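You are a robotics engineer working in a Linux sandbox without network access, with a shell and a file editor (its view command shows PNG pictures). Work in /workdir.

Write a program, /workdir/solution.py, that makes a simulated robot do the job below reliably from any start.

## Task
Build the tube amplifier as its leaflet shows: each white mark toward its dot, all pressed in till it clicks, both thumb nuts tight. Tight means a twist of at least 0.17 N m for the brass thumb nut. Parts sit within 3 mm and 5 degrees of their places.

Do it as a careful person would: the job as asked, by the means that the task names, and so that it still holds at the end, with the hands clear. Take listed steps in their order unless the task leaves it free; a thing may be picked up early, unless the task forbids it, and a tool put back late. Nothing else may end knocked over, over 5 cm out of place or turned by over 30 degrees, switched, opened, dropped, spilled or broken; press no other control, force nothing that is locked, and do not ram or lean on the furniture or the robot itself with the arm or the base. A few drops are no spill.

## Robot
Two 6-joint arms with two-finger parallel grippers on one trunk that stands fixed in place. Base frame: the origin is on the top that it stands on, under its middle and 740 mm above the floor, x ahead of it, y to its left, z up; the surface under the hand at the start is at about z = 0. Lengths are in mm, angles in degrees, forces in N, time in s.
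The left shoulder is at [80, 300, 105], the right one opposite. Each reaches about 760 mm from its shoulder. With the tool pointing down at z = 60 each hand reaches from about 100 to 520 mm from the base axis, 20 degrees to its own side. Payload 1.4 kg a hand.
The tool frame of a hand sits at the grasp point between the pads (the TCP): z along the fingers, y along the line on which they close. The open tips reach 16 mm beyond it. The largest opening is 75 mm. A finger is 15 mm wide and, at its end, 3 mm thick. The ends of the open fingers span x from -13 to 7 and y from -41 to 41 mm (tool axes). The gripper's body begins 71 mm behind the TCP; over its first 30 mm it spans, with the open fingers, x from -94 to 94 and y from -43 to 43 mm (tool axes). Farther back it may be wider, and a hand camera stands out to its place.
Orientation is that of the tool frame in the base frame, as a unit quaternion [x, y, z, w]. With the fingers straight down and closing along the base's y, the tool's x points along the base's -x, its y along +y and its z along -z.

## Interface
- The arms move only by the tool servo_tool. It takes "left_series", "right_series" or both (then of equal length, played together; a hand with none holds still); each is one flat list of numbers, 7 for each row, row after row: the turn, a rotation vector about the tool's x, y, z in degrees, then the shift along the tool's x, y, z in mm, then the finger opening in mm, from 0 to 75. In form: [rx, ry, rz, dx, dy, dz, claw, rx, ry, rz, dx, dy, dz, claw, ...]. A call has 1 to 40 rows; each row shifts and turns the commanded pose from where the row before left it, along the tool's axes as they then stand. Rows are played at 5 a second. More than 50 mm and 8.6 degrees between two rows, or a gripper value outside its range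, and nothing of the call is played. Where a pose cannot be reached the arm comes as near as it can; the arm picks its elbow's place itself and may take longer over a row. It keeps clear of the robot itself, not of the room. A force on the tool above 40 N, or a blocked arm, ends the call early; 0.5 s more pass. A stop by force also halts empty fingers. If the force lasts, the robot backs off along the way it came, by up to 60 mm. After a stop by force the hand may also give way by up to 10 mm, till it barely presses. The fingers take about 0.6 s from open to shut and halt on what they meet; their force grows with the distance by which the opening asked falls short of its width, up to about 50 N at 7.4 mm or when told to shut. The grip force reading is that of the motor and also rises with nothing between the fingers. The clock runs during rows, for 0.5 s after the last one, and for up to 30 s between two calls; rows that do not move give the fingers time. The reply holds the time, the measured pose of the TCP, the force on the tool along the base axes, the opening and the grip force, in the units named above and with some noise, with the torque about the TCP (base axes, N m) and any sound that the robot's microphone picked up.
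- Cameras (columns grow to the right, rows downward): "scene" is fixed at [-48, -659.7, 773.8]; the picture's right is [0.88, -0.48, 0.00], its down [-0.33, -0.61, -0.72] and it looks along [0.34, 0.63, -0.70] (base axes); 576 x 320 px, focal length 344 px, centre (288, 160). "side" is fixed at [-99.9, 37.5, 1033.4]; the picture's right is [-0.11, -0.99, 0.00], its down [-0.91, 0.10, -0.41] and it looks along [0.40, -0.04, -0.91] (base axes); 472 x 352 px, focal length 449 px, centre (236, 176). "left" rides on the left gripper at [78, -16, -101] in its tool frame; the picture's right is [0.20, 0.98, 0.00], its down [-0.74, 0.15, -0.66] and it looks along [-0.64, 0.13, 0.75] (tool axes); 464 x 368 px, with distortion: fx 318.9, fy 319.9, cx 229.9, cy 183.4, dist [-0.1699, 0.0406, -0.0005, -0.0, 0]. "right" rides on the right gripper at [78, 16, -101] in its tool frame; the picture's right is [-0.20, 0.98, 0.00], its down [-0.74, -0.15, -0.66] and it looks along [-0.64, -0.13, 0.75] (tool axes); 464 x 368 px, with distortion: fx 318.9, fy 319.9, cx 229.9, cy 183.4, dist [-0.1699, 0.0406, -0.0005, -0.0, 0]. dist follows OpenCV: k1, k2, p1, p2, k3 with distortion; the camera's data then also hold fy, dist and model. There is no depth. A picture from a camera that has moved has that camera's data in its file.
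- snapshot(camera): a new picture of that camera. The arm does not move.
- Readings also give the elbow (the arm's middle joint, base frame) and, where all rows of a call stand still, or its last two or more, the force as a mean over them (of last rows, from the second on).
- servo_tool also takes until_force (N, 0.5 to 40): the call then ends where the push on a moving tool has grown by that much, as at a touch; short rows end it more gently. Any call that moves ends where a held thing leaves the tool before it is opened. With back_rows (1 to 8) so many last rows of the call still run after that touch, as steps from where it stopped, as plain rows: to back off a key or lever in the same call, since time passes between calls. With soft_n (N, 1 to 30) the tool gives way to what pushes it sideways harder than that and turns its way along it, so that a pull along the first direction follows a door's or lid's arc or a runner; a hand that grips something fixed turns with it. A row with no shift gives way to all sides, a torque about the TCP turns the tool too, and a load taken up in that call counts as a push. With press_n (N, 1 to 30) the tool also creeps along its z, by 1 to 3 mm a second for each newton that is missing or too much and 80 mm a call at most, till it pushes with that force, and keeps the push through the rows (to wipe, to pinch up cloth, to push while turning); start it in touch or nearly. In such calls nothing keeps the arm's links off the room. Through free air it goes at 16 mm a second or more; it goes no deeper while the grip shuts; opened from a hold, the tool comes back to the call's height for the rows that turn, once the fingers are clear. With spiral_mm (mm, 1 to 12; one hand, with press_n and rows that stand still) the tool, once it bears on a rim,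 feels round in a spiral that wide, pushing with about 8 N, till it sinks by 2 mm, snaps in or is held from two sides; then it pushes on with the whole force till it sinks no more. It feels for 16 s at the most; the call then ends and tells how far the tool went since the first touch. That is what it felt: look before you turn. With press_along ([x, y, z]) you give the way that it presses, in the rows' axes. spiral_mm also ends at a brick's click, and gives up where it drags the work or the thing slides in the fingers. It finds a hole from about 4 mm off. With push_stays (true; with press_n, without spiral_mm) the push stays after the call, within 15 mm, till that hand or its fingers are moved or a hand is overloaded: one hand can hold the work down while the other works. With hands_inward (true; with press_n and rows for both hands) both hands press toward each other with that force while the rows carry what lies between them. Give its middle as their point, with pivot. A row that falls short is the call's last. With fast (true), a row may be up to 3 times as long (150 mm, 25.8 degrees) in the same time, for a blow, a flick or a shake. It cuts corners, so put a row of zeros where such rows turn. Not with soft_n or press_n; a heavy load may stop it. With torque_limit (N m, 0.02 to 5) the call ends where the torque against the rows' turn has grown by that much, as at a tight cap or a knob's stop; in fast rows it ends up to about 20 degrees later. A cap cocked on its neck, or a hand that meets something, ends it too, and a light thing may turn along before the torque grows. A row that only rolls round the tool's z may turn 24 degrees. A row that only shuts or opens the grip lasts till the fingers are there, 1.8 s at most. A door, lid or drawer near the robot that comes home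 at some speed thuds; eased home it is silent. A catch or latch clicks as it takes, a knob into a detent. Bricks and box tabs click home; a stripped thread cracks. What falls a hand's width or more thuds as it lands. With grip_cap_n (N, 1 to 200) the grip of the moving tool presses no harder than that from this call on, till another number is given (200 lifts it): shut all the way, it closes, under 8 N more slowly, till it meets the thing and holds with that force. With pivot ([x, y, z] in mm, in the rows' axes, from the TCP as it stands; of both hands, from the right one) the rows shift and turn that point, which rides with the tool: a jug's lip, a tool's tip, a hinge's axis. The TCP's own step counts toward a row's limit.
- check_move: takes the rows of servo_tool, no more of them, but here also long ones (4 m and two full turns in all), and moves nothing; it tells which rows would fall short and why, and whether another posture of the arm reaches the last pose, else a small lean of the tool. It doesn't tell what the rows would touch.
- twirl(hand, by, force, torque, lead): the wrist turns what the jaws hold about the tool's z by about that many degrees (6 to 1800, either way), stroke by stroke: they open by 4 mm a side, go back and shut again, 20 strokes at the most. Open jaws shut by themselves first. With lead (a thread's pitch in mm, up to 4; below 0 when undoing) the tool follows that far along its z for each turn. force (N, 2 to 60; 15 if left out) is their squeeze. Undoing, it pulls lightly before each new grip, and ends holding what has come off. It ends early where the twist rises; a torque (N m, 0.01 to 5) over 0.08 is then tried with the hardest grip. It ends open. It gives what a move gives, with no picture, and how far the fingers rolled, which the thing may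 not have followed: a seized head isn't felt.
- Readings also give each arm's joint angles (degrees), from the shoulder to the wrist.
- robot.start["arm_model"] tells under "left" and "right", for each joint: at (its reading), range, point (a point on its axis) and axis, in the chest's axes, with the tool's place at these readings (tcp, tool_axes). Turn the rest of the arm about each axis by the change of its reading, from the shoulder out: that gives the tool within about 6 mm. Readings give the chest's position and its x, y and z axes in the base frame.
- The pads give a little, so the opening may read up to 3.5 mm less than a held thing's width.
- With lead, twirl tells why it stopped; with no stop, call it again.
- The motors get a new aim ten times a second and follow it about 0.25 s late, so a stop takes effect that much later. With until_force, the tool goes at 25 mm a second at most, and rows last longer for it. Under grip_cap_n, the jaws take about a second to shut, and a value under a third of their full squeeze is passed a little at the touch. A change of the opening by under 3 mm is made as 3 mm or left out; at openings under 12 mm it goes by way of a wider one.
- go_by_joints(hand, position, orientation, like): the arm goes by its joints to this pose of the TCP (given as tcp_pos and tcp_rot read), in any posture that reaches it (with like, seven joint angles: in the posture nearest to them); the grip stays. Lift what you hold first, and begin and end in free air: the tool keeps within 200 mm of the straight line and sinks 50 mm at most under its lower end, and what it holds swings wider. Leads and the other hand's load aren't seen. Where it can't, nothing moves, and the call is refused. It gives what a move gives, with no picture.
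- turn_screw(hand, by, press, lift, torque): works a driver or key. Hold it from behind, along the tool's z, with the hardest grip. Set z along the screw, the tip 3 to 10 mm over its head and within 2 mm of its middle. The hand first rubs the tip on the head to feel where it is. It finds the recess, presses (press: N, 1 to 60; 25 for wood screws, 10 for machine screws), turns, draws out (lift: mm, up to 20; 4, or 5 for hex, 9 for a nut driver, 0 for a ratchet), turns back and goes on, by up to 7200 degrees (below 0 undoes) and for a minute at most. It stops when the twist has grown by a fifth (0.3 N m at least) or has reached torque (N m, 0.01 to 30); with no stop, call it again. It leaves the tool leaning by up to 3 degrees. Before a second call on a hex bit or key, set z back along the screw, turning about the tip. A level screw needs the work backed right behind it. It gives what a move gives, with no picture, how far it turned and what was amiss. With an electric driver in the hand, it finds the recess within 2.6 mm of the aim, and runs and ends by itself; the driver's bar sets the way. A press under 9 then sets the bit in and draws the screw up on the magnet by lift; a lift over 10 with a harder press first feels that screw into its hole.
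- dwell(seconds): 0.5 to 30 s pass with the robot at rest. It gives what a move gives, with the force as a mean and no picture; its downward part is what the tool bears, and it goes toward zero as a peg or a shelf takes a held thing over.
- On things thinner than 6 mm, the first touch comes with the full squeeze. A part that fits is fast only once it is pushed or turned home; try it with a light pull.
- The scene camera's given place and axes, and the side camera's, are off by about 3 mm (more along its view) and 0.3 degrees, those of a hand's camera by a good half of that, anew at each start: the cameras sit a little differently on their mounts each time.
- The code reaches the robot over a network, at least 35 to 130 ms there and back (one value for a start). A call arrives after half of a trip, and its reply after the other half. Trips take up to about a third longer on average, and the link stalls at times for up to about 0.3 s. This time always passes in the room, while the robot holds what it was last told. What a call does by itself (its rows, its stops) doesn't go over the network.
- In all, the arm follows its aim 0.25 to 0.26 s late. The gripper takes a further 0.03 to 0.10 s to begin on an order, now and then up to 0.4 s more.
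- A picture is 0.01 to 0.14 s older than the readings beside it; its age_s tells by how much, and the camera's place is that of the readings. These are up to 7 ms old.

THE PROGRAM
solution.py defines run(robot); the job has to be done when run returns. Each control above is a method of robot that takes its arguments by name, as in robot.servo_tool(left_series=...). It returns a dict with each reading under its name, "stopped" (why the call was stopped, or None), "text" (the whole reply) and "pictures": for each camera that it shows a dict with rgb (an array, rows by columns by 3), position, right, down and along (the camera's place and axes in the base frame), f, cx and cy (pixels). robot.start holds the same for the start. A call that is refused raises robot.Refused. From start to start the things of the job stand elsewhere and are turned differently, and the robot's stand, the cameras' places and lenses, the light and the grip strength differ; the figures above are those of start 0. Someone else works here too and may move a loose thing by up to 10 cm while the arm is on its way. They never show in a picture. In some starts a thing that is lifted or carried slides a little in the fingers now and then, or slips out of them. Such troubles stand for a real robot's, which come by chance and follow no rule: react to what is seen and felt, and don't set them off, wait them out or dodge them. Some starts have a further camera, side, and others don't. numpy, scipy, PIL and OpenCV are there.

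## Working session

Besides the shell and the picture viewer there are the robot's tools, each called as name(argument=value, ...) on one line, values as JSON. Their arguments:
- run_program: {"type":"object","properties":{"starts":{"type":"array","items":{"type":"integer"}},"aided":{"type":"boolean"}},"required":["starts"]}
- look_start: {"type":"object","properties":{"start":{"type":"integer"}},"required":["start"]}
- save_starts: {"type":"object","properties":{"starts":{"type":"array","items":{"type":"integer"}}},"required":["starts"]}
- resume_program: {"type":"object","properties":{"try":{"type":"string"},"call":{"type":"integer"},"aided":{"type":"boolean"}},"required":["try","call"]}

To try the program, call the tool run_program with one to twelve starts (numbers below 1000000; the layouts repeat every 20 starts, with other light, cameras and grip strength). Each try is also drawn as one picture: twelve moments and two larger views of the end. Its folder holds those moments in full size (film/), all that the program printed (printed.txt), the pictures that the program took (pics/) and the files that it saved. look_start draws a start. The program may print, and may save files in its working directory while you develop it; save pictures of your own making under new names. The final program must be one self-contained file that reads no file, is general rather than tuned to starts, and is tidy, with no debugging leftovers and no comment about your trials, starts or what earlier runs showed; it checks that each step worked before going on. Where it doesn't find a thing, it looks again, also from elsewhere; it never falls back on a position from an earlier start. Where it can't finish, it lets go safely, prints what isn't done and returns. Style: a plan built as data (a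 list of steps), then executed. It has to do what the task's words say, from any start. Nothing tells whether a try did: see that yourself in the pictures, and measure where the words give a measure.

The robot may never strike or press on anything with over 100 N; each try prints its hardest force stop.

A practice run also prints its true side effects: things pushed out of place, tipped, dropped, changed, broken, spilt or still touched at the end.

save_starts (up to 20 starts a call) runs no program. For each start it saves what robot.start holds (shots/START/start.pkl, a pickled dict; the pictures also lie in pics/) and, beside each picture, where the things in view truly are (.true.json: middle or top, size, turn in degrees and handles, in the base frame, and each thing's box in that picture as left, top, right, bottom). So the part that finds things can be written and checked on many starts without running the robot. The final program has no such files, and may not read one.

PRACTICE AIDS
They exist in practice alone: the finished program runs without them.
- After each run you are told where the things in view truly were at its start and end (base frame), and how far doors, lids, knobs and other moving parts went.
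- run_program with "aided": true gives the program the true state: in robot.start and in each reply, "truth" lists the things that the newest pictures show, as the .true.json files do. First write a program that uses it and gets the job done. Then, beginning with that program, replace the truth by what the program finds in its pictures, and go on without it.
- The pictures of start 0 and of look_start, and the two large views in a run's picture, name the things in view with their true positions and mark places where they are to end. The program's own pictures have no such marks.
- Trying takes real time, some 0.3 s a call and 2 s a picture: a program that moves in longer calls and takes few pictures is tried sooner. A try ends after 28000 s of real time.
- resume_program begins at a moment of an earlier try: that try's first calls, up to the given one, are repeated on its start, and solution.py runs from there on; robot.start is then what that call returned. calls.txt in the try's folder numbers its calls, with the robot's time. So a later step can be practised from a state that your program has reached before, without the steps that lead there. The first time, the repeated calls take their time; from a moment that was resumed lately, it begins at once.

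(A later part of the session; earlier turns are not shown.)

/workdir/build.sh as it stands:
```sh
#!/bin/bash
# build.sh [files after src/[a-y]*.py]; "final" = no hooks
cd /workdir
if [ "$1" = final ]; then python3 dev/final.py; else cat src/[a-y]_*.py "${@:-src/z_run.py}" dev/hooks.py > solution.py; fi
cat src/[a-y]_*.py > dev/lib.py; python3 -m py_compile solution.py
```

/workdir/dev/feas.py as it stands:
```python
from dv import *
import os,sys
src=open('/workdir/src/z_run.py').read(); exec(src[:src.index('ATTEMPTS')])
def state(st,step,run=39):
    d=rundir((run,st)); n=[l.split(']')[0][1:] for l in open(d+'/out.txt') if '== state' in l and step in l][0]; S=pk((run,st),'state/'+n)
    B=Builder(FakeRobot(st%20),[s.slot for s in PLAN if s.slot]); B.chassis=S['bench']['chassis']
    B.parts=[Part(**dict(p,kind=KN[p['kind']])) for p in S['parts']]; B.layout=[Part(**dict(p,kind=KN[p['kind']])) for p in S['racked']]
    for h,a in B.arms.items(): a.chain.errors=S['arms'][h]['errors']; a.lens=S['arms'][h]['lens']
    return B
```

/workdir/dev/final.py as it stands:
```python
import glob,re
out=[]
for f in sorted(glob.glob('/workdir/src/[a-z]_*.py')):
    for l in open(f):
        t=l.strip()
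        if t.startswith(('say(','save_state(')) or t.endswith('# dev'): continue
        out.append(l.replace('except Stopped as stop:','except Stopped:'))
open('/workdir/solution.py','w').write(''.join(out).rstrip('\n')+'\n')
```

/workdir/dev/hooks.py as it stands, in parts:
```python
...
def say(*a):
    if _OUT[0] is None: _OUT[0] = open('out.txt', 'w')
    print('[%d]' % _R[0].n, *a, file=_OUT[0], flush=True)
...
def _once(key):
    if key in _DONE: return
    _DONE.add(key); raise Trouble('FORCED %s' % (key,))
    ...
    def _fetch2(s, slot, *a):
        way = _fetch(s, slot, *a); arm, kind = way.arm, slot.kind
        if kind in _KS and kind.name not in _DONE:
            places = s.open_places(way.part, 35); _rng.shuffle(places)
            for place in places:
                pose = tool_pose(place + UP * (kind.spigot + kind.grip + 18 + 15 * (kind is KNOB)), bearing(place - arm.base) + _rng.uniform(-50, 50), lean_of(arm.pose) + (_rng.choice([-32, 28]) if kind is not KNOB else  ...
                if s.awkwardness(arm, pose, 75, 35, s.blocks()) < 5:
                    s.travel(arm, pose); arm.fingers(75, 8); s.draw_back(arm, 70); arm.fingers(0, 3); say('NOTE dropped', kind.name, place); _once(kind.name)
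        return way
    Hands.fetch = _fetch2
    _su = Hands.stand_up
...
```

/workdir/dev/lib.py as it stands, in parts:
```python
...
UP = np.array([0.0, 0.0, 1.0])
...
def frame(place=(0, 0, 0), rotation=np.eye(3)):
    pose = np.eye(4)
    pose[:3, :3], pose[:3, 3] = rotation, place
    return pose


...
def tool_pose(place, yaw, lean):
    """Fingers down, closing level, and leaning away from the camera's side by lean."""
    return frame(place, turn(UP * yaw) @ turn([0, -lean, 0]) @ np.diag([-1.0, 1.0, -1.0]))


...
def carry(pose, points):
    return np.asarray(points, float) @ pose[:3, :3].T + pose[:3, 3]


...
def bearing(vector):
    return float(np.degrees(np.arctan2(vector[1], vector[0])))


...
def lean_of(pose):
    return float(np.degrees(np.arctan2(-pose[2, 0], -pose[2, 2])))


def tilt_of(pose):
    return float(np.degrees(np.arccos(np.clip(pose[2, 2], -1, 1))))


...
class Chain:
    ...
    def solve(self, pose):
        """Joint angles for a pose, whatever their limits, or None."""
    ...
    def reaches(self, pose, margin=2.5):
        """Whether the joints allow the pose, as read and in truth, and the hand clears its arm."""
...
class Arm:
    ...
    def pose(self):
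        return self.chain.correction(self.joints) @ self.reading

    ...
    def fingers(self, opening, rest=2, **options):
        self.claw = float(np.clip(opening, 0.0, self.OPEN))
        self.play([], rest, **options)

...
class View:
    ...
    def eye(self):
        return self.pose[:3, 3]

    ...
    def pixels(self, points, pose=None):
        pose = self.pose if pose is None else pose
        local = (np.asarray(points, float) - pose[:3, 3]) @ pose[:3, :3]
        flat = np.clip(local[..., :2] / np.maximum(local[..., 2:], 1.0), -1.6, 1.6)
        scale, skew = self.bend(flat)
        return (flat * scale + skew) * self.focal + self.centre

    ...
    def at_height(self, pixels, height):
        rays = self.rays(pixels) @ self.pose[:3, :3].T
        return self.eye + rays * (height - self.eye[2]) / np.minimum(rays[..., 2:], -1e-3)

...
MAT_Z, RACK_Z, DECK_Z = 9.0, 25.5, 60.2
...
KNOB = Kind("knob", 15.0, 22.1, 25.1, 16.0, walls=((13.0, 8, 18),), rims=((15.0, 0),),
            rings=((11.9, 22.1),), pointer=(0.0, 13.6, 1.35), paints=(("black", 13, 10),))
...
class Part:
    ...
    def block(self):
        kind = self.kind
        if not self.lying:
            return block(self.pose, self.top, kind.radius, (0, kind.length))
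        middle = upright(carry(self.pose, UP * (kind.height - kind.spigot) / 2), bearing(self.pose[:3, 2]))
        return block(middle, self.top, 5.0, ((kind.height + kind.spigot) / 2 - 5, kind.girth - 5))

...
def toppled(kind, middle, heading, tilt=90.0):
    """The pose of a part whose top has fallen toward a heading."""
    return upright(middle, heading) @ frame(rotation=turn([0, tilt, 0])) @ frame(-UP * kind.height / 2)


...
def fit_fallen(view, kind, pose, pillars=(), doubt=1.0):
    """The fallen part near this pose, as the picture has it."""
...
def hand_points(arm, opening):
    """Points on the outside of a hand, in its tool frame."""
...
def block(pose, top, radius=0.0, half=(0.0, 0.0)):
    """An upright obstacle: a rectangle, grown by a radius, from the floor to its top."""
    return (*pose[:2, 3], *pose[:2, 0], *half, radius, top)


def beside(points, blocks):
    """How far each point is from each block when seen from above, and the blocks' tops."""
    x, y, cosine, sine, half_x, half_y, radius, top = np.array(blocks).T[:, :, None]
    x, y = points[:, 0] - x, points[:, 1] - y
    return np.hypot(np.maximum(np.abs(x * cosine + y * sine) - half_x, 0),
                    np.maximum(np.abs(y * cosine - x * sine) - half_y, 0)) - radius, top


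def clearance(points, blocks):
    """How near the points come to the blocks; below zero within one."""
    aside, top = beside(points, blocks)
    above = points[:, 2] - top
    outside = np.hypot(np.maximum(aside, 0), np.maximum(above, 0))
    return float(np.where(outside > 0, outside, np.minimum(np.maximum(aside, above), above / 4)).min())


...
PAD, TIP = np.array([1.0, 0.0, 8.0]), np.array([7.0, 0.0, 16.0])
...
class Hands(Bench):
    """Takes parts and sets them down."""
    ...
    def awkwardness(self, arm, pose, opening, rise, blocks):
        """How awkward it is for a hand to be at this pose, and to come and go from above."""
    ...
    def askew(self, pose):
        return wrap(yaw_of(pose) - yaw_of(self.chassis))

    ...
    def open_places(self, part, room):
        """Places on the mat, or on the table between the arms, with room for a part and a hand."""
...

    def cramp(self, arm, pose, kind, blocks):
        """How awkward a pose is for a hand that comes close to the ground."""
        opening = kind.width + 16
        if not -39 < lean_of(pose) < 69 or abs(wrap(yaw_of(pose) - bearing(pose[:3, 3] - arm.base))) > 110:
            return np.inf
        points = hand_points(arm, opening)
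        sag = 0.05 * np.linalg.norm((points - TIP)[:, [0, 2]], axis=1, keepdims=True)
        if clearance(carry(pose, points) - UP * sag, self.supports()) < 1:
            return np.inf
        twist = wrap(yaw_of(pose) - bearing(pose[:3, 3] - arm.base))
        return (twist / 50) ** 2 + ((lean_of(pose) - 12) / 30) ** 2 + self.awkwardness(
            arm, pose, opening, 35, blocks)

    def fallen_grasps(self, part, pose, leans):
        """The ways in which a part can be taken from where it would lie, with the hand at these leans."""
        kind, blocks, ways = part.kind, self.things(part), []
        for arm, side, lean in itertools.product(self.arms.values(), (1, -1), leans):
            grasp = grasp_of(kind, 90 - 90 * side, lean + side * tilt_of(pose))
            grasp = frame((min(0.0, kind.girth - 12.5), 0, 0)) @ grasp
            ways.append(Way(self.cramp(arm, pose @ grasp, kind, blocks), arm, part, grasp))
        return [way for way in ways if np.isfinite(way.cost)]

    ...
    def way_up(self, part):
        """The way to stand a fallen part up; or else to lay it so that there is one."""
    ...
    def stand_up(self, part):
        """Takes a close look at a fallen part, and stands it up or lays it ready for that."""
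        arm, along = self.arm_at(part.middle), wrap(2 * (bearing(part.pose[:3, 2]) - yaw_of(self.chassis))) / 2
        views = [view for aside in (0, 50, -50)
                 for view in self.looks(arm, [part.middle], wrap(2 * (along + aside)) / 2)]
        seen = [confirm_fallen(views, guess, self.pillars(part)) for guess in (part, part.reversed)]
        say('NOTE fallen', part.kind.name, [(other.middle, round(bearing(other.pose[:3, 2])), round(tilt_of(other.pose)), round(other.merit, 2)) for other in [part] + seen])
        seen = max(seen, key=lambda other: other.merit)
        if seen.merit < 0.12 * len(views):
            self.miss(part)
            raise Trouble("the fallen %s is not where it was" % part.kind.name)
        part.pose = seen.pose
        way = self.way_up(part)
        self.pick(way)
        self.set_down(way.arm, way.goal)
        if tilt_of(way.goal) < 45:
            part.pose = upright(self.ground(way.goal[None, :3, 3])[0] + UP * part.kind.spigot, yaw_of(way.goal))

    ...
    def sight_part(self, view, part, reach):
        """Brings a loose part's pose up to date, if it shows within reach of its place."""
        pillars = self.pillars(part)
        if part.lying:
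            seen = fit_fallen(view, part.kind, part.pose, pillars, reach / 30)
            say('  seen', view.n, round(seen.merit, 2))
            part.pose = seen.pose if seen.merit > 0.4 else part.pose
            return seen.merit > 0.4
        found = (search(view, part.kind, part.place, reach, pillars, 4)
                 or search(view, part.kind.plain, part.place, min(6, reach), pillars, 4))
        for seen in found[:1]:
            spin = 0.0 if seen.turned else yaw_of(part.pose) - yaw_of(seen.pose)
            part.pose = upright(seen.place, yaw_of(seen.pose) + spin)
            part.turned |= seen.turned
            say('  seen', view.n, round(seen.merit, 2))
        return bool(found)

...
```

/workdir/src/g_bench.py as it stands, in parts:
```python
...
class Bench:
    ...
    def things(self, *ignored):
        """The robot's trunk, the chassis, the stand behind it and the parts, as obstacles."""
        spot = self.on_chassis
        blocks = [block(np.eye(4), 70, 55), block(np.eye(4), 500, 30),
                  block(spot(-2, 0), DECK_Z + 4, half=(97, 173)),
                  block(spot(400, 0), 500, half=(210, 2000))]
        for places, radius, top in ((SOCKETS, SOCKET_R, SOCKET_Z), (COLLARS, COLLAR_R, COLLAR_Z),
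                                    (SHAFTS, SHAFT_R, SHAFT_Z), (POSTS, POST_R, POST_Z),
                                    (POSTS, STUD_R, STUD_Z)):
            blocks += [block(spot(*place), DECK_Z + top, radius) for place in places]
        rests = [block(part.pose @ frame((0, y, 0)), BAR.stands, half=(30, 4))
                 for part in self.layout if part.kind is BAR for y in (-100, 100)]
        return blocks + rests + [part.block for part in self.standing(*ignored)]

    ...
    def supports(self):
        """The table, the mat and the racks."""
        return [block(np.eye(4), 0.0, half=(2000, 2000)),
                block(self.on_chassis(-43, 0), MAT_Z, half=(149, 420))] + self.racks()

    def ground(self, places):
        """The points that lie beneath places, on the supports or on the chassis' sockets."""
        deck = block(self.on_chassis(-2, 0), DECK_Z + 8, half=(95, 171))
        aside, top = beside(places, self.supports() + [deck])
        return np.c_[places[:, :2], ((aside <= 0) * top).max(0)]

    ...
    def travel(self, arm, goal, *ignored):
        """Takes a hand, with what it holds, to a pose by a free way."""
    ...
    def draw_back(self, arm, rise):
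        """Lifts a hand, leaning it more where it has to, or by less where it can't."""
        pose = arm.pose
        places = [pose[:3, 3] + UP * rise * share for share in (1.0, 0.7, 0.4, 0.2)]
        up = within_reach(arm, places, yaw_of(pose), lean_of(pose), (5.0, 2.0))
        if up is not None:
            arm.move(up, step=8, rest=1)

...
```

View /workdir/v/a.png

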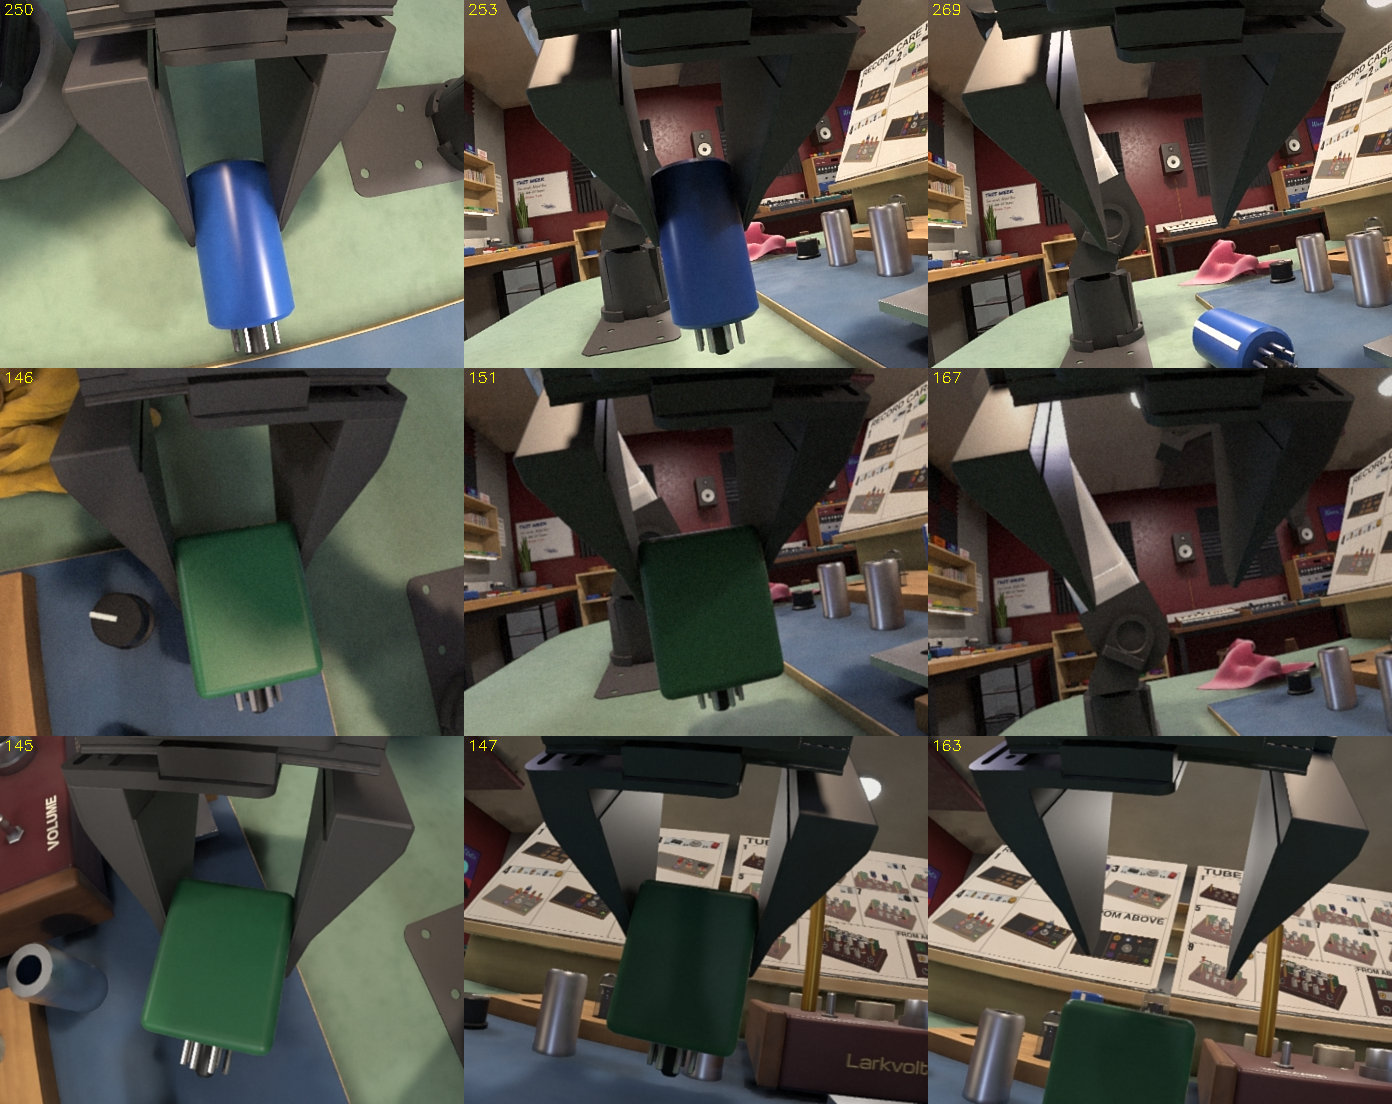

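```bash
cd /workdir; ./p <<'E'
sub('g_bench','''        """The robot's trunk, the chassis, the stand behind it and the parts, as obstacles."""
        spot = self.on_chassis
        blocks = [block(np.eye(4), 70, 55), block(np.eye(4), 500, 30),
                  block(spot(-2, 0), DECK_Z + 4, half=(97, 173)),
                  block(spot(400, 0), 500, half=(210, 2000))]
''','''        """The robot's trunk and feet, the chassis, the stand behind it and the parts, as obstacles."""
        spot = self.on_chassis
        blocks = [block(frame((-170, 0, 0)), 500, half=(200, 150)), block(np.eye(4), 70, 55),
                  *(block(frame(arm.base), 110, 50) for arm in self.arms.values()),
                  block(spot(-2, 0), DECK_Z + 4, half=(97, 173)),
                  block(spot(400, 0), 500, half=(210, 2000))]
''')
cut('h_hands','    def cramp','    def fallen_grasps','''    def cramp(self, arm, pose, kind, blocks):
        """How awkward a pose is for a hand that comes close to the ground."""
        opening = kind.width + 16
        points = hand_points(arm, opening)
        sag = 0.05 * np.linalg.norm((points - TIP)[:, [0, 2]], axis=1, keepdims=True)
        if (not -39 < lean_of(pose) < 69 or abs(self.askew(pose)) > 140
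                or clearance(carry(pose, points) - UP * sag, self.supports()) < 1):
            return np.inf
        cost = self.awkwardness(arm, pose, opening, 35, blocks)
        if np.isfinite(cost):
            cost += np.sum(((arm.chain.solve(pose) - arm.chain.home) / 50) ** 2)
            cost += 10 * (not arm.chain.reaches(pose, 10.0))
        return cost

''')
sub('h_hands','''        part.pose = seen.pose
        way = self.way_up(part)''','''        flat = self.ground(seen.middle[None])[0] + UP * part.kind.girth
        level = abs(tilt_of(seen.pose) - 90) < 8 and abs(flat[2] - seen.middle[2]) < 5
        part.pose = toppled(part.kind, flat, bearing(seen.pose[:3, 2])) if level else seen.pose
        way = self.way_up(part)''')
sub('h_hands','''            part.pose = seen.pose if seen.merit > 0.4 else part.pose
            return seen.merit > 0.4
''','''            if seen.merit > 0.4:
                middle = view.at_height(view.pixels(seen.middle), part.middle[2])
                part.pose = toppled(part.kind, middle, bearing(seen.pose[:3, 2]), tilt_of(part.pose))
            return seen.merit > 0.4
''')
sub('h_hands','fit_fallen(view, part.kind, part.pose, pillars, reach / 30)','fit_fallen(view, part.kind, part.pose, pillars, 0.7)')
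cut('dev/hooks.py',"            places = s.open_places(way.part, 35)","        return way\n    Hands.fetch",'''            for i in range(300):
                place = s.ground(way.part.place[None] + _rng.uniform(-130, 130, 3))[0]; pose = tool_pose(place + UP * (kind.spigot + kind.grip + 18 + 15 * (kind is KNOB)), bearing(place - arm.base) + _rng.uniform(-60, 60), lean_of(arm.pose) + (_rng.choice([-32, 28]) if kind is not KNOB else -55))
                if 5 < place[2] < 30 and place[0] > 200 and beside(place[None], s.things(way.part))[0].min() > 45 - i / 20 and s.awkwardness(arm, pose, 75, 35, s.blocks()) < 5:
                    s.travel(arm, pose); arm.fingers(75, 8); s.draw_back(arm, 70); arm.fingers(0, 3); say('NOTE dropped', kind.name, place); _once(kind.name)
''')
E
./build.sh; cd dev;  (timeout 570 python3 t_up.py 2 14 > /tmp/u1.txt 2>&1 & timeout 570 python3 t_up.py 4 14 > /tmp/u2.txt 2>&1; wait); cat /tmp/u1.txt /tmp/u2.txt; python3 plan1.py 3
```

```text
transf [-228, 76] 0 h-97 | l9 y-97 l-2 > [-135, 265] y-120 l-2 t90 | l26 y-120 l-30 > [-150, 210] y-90 l59 t0 mark179 | l87 y-90 l14 > [67, 379] y90 l14 t0 | l3 y0 l10 OK y0 2s
capaci [-26, -59] 75 h-132 | r17 y47 l-2 > [-134, -333] y59 l-2 t90 | r13 y-120 l-34 > [-150, -390] y-90 l56 t0 mark-101 | r11 y-51 l14 > [62, -377] y50 l14 t0 | r2 y10 l10 OK y10 9s
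power  [-21, -82] 75 h67 FAIL NONE 1s
rectif [-45, -163] 75 h-32 FAIL NONE 0s
small  [10, -331] 26 h66 | r12 y66 l-30 > [-120, -210] y-30 l59 t0 | r8 y-9 l22 OK y10 3s
shield [-26, 307] 26 h-47 | l7 y-47 l-18 > [-77, 353] y-120 l-18 t90 | l12 y-120 l-38 > [-60, 240] y-60 l52 t0 | l6 y0 l22 OK y0 4s
knob [-118, 361] 9 h-142 | l2 y37 l-26 > [-84, 400] y59 l-26 t90 | l6 y59 l34 > [-90, 330] y30 l-31 t25 mark-161 | l6 y-81 l14 > [-90, 230] y80 l14 t0 | l28 y10 l25 OK y10 12s
transf [57, 130] 75 h73 | l9 y73 l-10 > [-135, 265] y-120 l-10 t90 | l26 y-120 l-30 > [-150, 210] y-90 l59 t0 mark-90 | l43 y0 l14 > [67, 379] y90 l14 t0 | l3 y0 l10 OK y0 2s
capaci [49, -295] 26 h70 | r10 y-109 l2 > [-134, -333] y59 l2 t90 | r13 y-120 l-34 > [-150, -390] y-90 l56 t0 mark-66 | r4 y-26 l14 > [62, -377] y40 l14 t0 | r2 y10 l10 OK y10 9s
power  [30, 352] 26 h5 FAIL NONE 0s
rectif [1, -348] 26 h-108 | r10 y-108 l-38 > [-150, -390] y-90 l52 t0 mark11 | r2 y2 l14 OK y-9 3s
small  [-96, -110] 75 h68 | r6 y68 l14 > [-164, -366] y-59 l14 t90 | r9 y-59 l-34 > [-60, -240] y59 l56 t0 | r8 y0 l22 OK y10 5s
shield [-88, -195] 9 h-170 FAIL NONE 0s
knob [-29, 329] 26 h127 | l5 y-52 l34 > [-90, 330] y30 l-31 t25 mark82 | l3 y72 l10 > [-90, 230] y-9 l10 t0 | l28 y10 l25 OK y10 18s
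transf [70, 9] 75 h-8 | r8 y-8 l18 > [-135, -335] y-120 l18 t90 | r12 y-120 l-38 > [-150, -390] y-90 l52 t0 mark179 FAIL there is no way to hold the transformer 5s
capaci [56, -17] 75 h154 | r10 y-25 l13 > [-134, -333] y59 l13 t90 | r11 y59 l-2 > [-134, -333] y59 l-2 t90 | r13 y-120 l-34 > [-150, -390] y-90 l56 t0 mark-166 | r64 y-85 l14 > [62, -377] y80 l14 t0 | r2 y10 l10 OK y10 9s
power  [77, 292] 26 h137 FAIL NONE 0s
rectif [-76, 156] 75 h31 FAIL NONE 0s
small  [-147, 194] 9 h-176 FAIL NONE 1s
shield [-1, -241] 26 h102 | r8 y102 l10 > [-163, -367] y-59 l10 t90 | r9 y-59 l-34 > [-60, -360] y30 l56 t0 | r7 y0 l22 OK y0 4s
knob [-115, 309] 9 h-67 | l9 y-67 l-18 > [-90, 240] y-59 l47 t25 mark-124 | l3 y-64 l14 > [-90, 230] y60 l14 t0 | l28 y10 l25 OK y10 10s
transf [-39, -374] 26 h103 | r9 y-76 l2 > [-135, -335] y59 l2 t90 | r12 y59 l2 > [-135, -335] y59 l2 t90 | r13 y-120 l-34 > [-150, -390] y-90 l56 t0 mark-90 FAIL there is no way to hold the transformer 6s
capaci [89, -9] 75 h-24 FAIL NONE 1s
power  [-217, 93] 0 h92 FAIL NONE 0s
rectif [-72, 130] 75 h-68 FAIL NONE 0s
small  [29, -210] 26 h-32 | r6 y-32 l10 > [-164, -366] y-59 l10 t90 | r9 y-59 l-34 > [-60, -240] y59 l56 t0 | r8 y0 l22 OK y10 4s
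shield [73, -300] 26 h-46 | r5 y-46 l14 > [-163, -367] y-59 l14 t90 | r9 y-59 l-34 > [-60, -360] y30 l56 t0 | r7 y0 l22 OK y0 4s
knob [27, -210] 26 h168 | r13 y-11 l-6 > [-84, -370] y-60 l-6 t90 | r5 y-60 l30 > [-120, -360] y0 l-34 t25 mark-129 | r2 y0 l10 > [-230, 50] y65 l10 t0 | l3 y-64 l10 > [-90, 230] y0 l10 t0 | l28 y10 l25 OK y10 34s
3 40 trans:l 3 y18/0 l10 | trans:r 10 y22/0 l10 | capac:r 2 y16/10 l10 | capac:l 5 y4/0 l18 | power:l 5 y-40/-30 l10 | recti:r 2 y18/-10 l14 | power:r 6 y-16/-10 l14 | small:r 8 y0/-10 l22 | small:l 7 y0/10 l22 | small:l 10 y0/0 l22 | shiel:l 7 y10/20 l22 | shiel:l 6 y0/0 l22 | shiel:r 8 y10/-10 l22 | knob:r 29 y-28/-10 l26 | knob:l 29 y-23/0 l26 | bar [(44, 30), (44, 30)] | thumb:r 28 y40/-30 l28 | (28 80..-30 | 28 85..-35) | thumb:r 4 y-30/90 l10 | -> [-150.   -0.] | thumb:l 26 y0/20 l28 | (28 20..-95 | 28 25..-100)
```

```bash
cd /workdir && ls && wc -l src/*.py && cat build.sh && cat dev/hooks.py
```

```text
__pycache__
a.png
build.sh
dev
mont.py
p
pics
runs
shots
solution.py
src
start0
up.py
v
   125 src/a_base.py
   256 src/b_arm.py
   247 src/c_view.py
   110 src/d_chassis.py
   229 src/e_parts.py
   236 src/e_search.py
   111 src/f_space.py
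   271 src/g_bench.py
   558 src/h_hands.py
   212 src/i_guard.py
   187 src/j_nuts.py
    66 src/z_run.py
  2608 total
#!/bin/bash
# build.sh [files after src/[a-y]*.py]; "final" = no hooks
cd /workdir
if [ "$1" = final ]; then python3 dev/final.py; else cat src/[a-y]_*.py "${@:-src/z_run.py}" dev/hooks.py > solution.py; fi
cat src/[a-y]_*.py > dev/lib.py; python3 -m py_compile solution.py


# ---- development only
import pickle as _pickle, sys as _sys, time as _time, os as _os
np.set_printoptions(suppress=True, linewidth=220, precision=1)
_LOG = []; _JOINTS = []
_OUT = [None]; _R = [None]
def say(*a):
    if _OUT[0] is None: _OUT[0] = open('out.txt', 'w')
    print('[%d]' % _R[0].n, *a, file=_OUT[0], flush=True)
class _Robot:
    def __init__(s, r): s.r = r; s.start = r.start; s.Refused = r.Refused; s.n = 0; s.truth = r.start.get('truth'); s.calls = open('io.txt', 'w')
    def __getattr__(s, name):
        f = getattr(s.r, name)
        def call(**k):
            try: r = f(**k)
            except s.Refused as e: print('REFUSED', name, e, file=s.calls, flush=True); raise
            s.n += 1
            if r.get('truth'): s.truth = r['truth']
            hs = [h for h in HANDS if h + '_series' in k or k.get('hand') == h]
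            extra = [l for l in r['text'].split('\n') if not l.startswith(('left_', 'right_', 'chest', 't:', 'taken', 'left joints', 'right joints'))]
            for h in hs if name != 'check_move' else []:
                print(s.n, r['t'], name[:5], h, len(k.get(h + '_series', [])) // 7, {a: (np.round(np.array(b, float), 2).tolist()) for a, b in k.items() if 'series' not in a and a != 'hand'}, r[h + '_tcp_pos'], 'F', r[h + '_contact_force'], 'M', r[h + '_wrist_torque'], 'g', r[h + '_opening'], r[h + '_finger_force'], *extra, file=s.calls, flush=True)
            if not hs or name == 'check_move': print(s.n, name, k.get('camera', ''), *extra, file=s.calls, flush=True)
            return r
        return call
_look = Arm.look
def _look2(s):
    v = _look(s); v.n = _R[0].n
    b = _B[0]
    _LOG.append(dict(n=v.n, hand=v.hand, joints=v.joints, opening=v.opening, reading=v.reading, mount=v.mount, pose=v.pose.copy(), rgb=cv2.imencode('.png', v.rgb)[1], truth=_R[0].truth, notes=dict(chassis=b and b.chassis, hold=s.hold, held=s.part and s.part.kind.name, parts=b and [(p.kind.name, p.pose.copy(), p.fitted) for p in b.parts], where=_sys._getframe(1).f_code.co_name + '<' + _sys._getframe(2).f_code.co_name)))
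    v.log = _LOG[-1]['notes']
    return v
Arm.look = _look2
_play = Link.play
def _play2(s, aims, rest=0, **o):
    try: _play(s, aims, rest, **o)
    finally:
        for a, poses in aims.items():
            _JOINTS.append((_R[0].n, a.name, [p.copy() for p in poses], a.aim.copy(), a.joints, a.reading, a.part and a.part.kind.name, _sys._getframe(3).f_code.co_name))
Link.play = _play2
_B = [None]; _init = Bench.__init__
def _init2(s, r): _B[0] = s; _init(s, r)
Bench.__init__ = _init2
def _state(b):
    ix = lambda p: p and b.parts.index(p)
    return dict(bench={k: v for k, v in vars(b).items() if k not in ('link', 'arms', 'parts', 'missed', 'slots', 'layout', 'asides')}, racked=[dict(vars(p), kind=p.kind.name) for p in b.layout], parts=[dict(vars(p), kind=p.kind.name) for p in b.parts],
                arms={h: dict(aim=a.aim, claw=a.claw, lens=a.lens, hold=a.hold, more=dict(taken=a.taken, middle=a.middle, misplaced=a.misplaced), part=ix(a.part), errors=a.chain.errors) for h, a in b.arms.items()})
def save_state(b, tag=''):
    _os.makedirs('state', exist_ok=True); _pickle.dump(_state(b), open('state/%d.pkl' % _R[0].n, 'wb')); say('== state', tag)
PLAN = globals().get("PLAN")
def resumed(b):
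    if _R[0].start['t'] == 0: return 0
    run_, call = open('/workdir/dev/resume.txt').read().split()[:2]; load_state(b, run_, int(call))
    if any(a.part for a in b.arms.values()): b.recover()
    first = next(i for i, s in enumerate(PLAN) if s.slot and not b.part_in(s.slot))
    return first - (first > 2 and PLAN[first - 1].slot.kind is NUT and 'again' in open('/workdir/dev/resume.txt').read())
def on_trouble(b):
    save_state(b, 'trouble'); _R[0].snapshot(camera='scene')
    for a in b.arms.values():
        if np.linalg.norm(a.pose[:3, 3] - a.rest) > 30: a.look()
def load_state(b, run, call):
    import glob
    S = _pickle.load(open(glob.glob('/workdir/runs/%s/state/%d.pkl' % ('%03d_*' % run if isinstance(run, int) else run, call))[0], 'rb')); _R[0].n = call
    K = {k.name: k for k in globals().values() if isinstance(k, Kind)}
    vars(b).update(S['bench']); b.parts = [Part(**{k: v for k, v in dict(p, kind=K[p['kind']]).items() if k in Part.__dataclass_fields__}) for p in S['parts']]
    if 'racked' not in S: S['racked'] = [p for p in _pickle.load(open(sorted(glob.glob('/workdir/runs/%s/state/*.pkl' % run), key=lambda f: int(f.split('/')[-1][:-4]))[0], 'rb'))['parts'] if K[p['kind']].racked]
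    b.layout = [Part(**dict(p, kind=K[p['kind']])) for p in S['racked']]
    for h, a in b.arms.items():
        d = S['arms'][h]; vars(a).update(d.get('more', {})); a.aim, a.claw, a.lens, a.hold, a.chain.errors = d['aim'], d['claw'], d['lens'], d['hold'], d['errors']; a.part = None if d['part'] is None else b.parts[d['part']]
        if 'misplaced' not in d['more']:
            n = np.array([78, -16 * a.side, -101]); e = a.lens[:3, 3] - n; a.chain.errors[15:18] += e; a.lens[:3, 3] = n; a.misplaced = e * [-1, 1, -1]
_run = run
def run(robot):
    t0 = _time.time(); r = _R[0] = _Robot(robot)
    if 'left' not in r.start.get('pictures', {}) or 'right' not in r.start['pictures']:
        r.start = dict(r.start, pictures=_pickle.load(open('/workdir/shots/8/start.pkl', 'rb'))['pictures'])
    try: _run(r)
    except Exception:
        import traceback; say('CRASH', traceback.format_exc())
    finally:
        _pickle.dump(_LOG, open('log.pkl', 'wb')); _pickle.dump(_JOINTS, open('joints.pkl', 'wb')); _pickle.dump(robot.start.get('truth'), open('truth0.pkl', 'wb')); say('real', round(_time.time() - t0), 'cpu', round(_time.process_time()))
def nut_truth(c):
    ts = [t for t in _R[0].truth or [] if 'nut' in t['name'] and np.linalg.norm(np.array(t['centre']) - c) < 30]
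    return ts and (ts[0]['centre'], ts[0]['yaw'], ts[0]['foot_top_z'])
# forced faults, chosen by the start's number
_ST = int(_os.getcwd().split('start')[-1]) if 'start' in _os.getcwd() else -1
_DONE = set()
def _once(key):
    if key in _DONE: return
    _DONE.add(key); raise Trouble('FORCED %s' % (key,))
if _ST // 1000 == 7:      # no hard press in the grip
    _press = Fitter.press
    def _press2(s, arm, home, forces): return _press(s, arm, home, (12,) if arm.part and forces[0] == 14 else forces)
    Fitter.press = _press2
if _ST // 1000 == 8:      # trouble with a part over its slot
    _lower = Hands.lower
    def _lower2(s, arm, home, *a):
        who = _sys._getframe(1).f_code.co_name
        if who == 'insert' and arm.part.kind is RECTIFIER and 'doubt' not in _DONE: s.doubted = True; _DONE.add('doubt')
        if who in ('insert', 'start_nut'): _once(arm.part.kind.name)
        return _lower(s, arm, home, *a)
    Hands.lower = _lower2
    _lb = Guard.lower_bar
    def _lb2(s, homes): _once('bar'); return _lb(s, homes)
    Guard.lower_bar = _lb2
if _ST // 1000 == 9:      # trouble with a part in its slot
    _ins = Fitter.insert
    def _ins2(s, arm, slot, home):
        r = _ins(s, arm, slot, home); _once(slot.kind.name); return r
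    Fitter.insert = _ins2
    _sn = Builder.start_nut
    def _sn2(s, arm, slot): _sn(s, arm, slot); _once('nut')
    Builder.start_nut = _sn2
    _wind = wind
    def wind(*a): _once('wind'); return _wind(*a)
    _pb = Guard.pick_bar
    def _pb2(s, bar):
        _pb(s, bar)
        if 'one' not in _DONE: s.arms['left'].fingers(60, 4); _once('one')
    Guard.pick_bar = _pb2
if _ST // 1000 == 6:      # let parts fall over on purpose
    _rng = np.random.default_rng(_ST); _K = [TRANSFORMER, CAPACITOR, POWER_TUBE, SMALL_TUBE, SHIELD, RECTIFIER, KNOB]
    _KS = [_K[(_ST + i) % 7] for i in (0, 2, 3)]
    _fetch = Hands.fetch
    def _fetch2(s, slot, *a):
        way = _fetch(s, slot, *a); arm, kind = way.arm, slot.kind
        if kind in _KS and kind.name not in _DONE:
            for i in range(300):
                place = s.ground(way.part.place[None] + _rng.uniform(-130, 130, 3))[0]; pose = tool_pose(place + UP * (kind.spigot + kind.grip + 18 + 15 * (kind is KNOB)), bearing(place - arm.base) + _rng.uniform(-60, 60), lean_of(arm.pose) + (_rng.choice([-32, 28]) if kind is not KNOB else -55))
                if 5 < place[2] < 30 and place[0] > 200 and beside(place[None], s.things(way.part))[0].min() > 45 - i / 20 and s.awkwardness(arm, pose, 75, 35, s.blocks()) < 5:
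                    s.travel(arm, pose); arm.fingers(75, 8); s.draw_back(arm, 70); arm.fingers(0, 3); say('NOTE dropped', kind.name, place); _once(kind.name)
        return way
    Hands.fetch = _fetch2
    _su = Hands.stand_up
    def _su2(s, part):
        def tr(): return [(t['name'][:8], t['centre'], t['tilt']) for t in _R[0].truth or [] if np.linalg.norm(np.array(t['centre']) - part.middle) < 30]
        _su(s, part); [a.look() for a in s.arms.values() if not a.parked]; say('NOTE stood', part.middle, round(tilt_of(part.pose)), tr())
    Hands.stand_up = _su2
```

```bash
cd /workdir; cat dev/final.py; cat dev/st.py
```

```text
import glob,re
out=[]
for f in sorted(glob.glob('/workdir/src/[a-z]_*.py')):
    for l in open(f):
        t=l.strip()
        if t.startswith(('say(','save_state(')) or t.endswith('# dev'): continue
        out.append(l.replace('except Stopped as stop:','except Stopped:'))
open('/workdir/solution.py','w').write(''.join(out).rstrip('\n')+'\n')
import sys,glob,re
for d in sorted(glob.glob('/workdir/runs/%03d_*'%int(sys.argv[1])),key=lambda d:int(d.split('start')[1])):
    L=open(d+'/out.txt').read().split('\n'); row=[]; notes=[]; last=None; tries=0
    for l in L:
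        m=re.match(r'\[(\d+)\]\s+(.*)',l)
        if not m: 
            if l.strip() and len(sys.argv)>2: notes.append(l[:150])
            continue
        n,t=m.groups()
        if t.startswith('press'):
            last=t.split()[1]; tries+=last=='6'
        if t.startswith('RESULT'): row.append('%s%s%s'%(last,'' if 'snap' in t or 'shield' in t else '!','' if tries<2 else 'x%d'%tries)); tries=0
        if t.startswith(('TROUBLE','CRASH','SLID','STOP','NOTE')): notes.append('[%s] %s'%(n,t[:130]))
    print(d.split('/')[-1],' '.join(row)); print('\n'.join('     '+x for x in notes))
```

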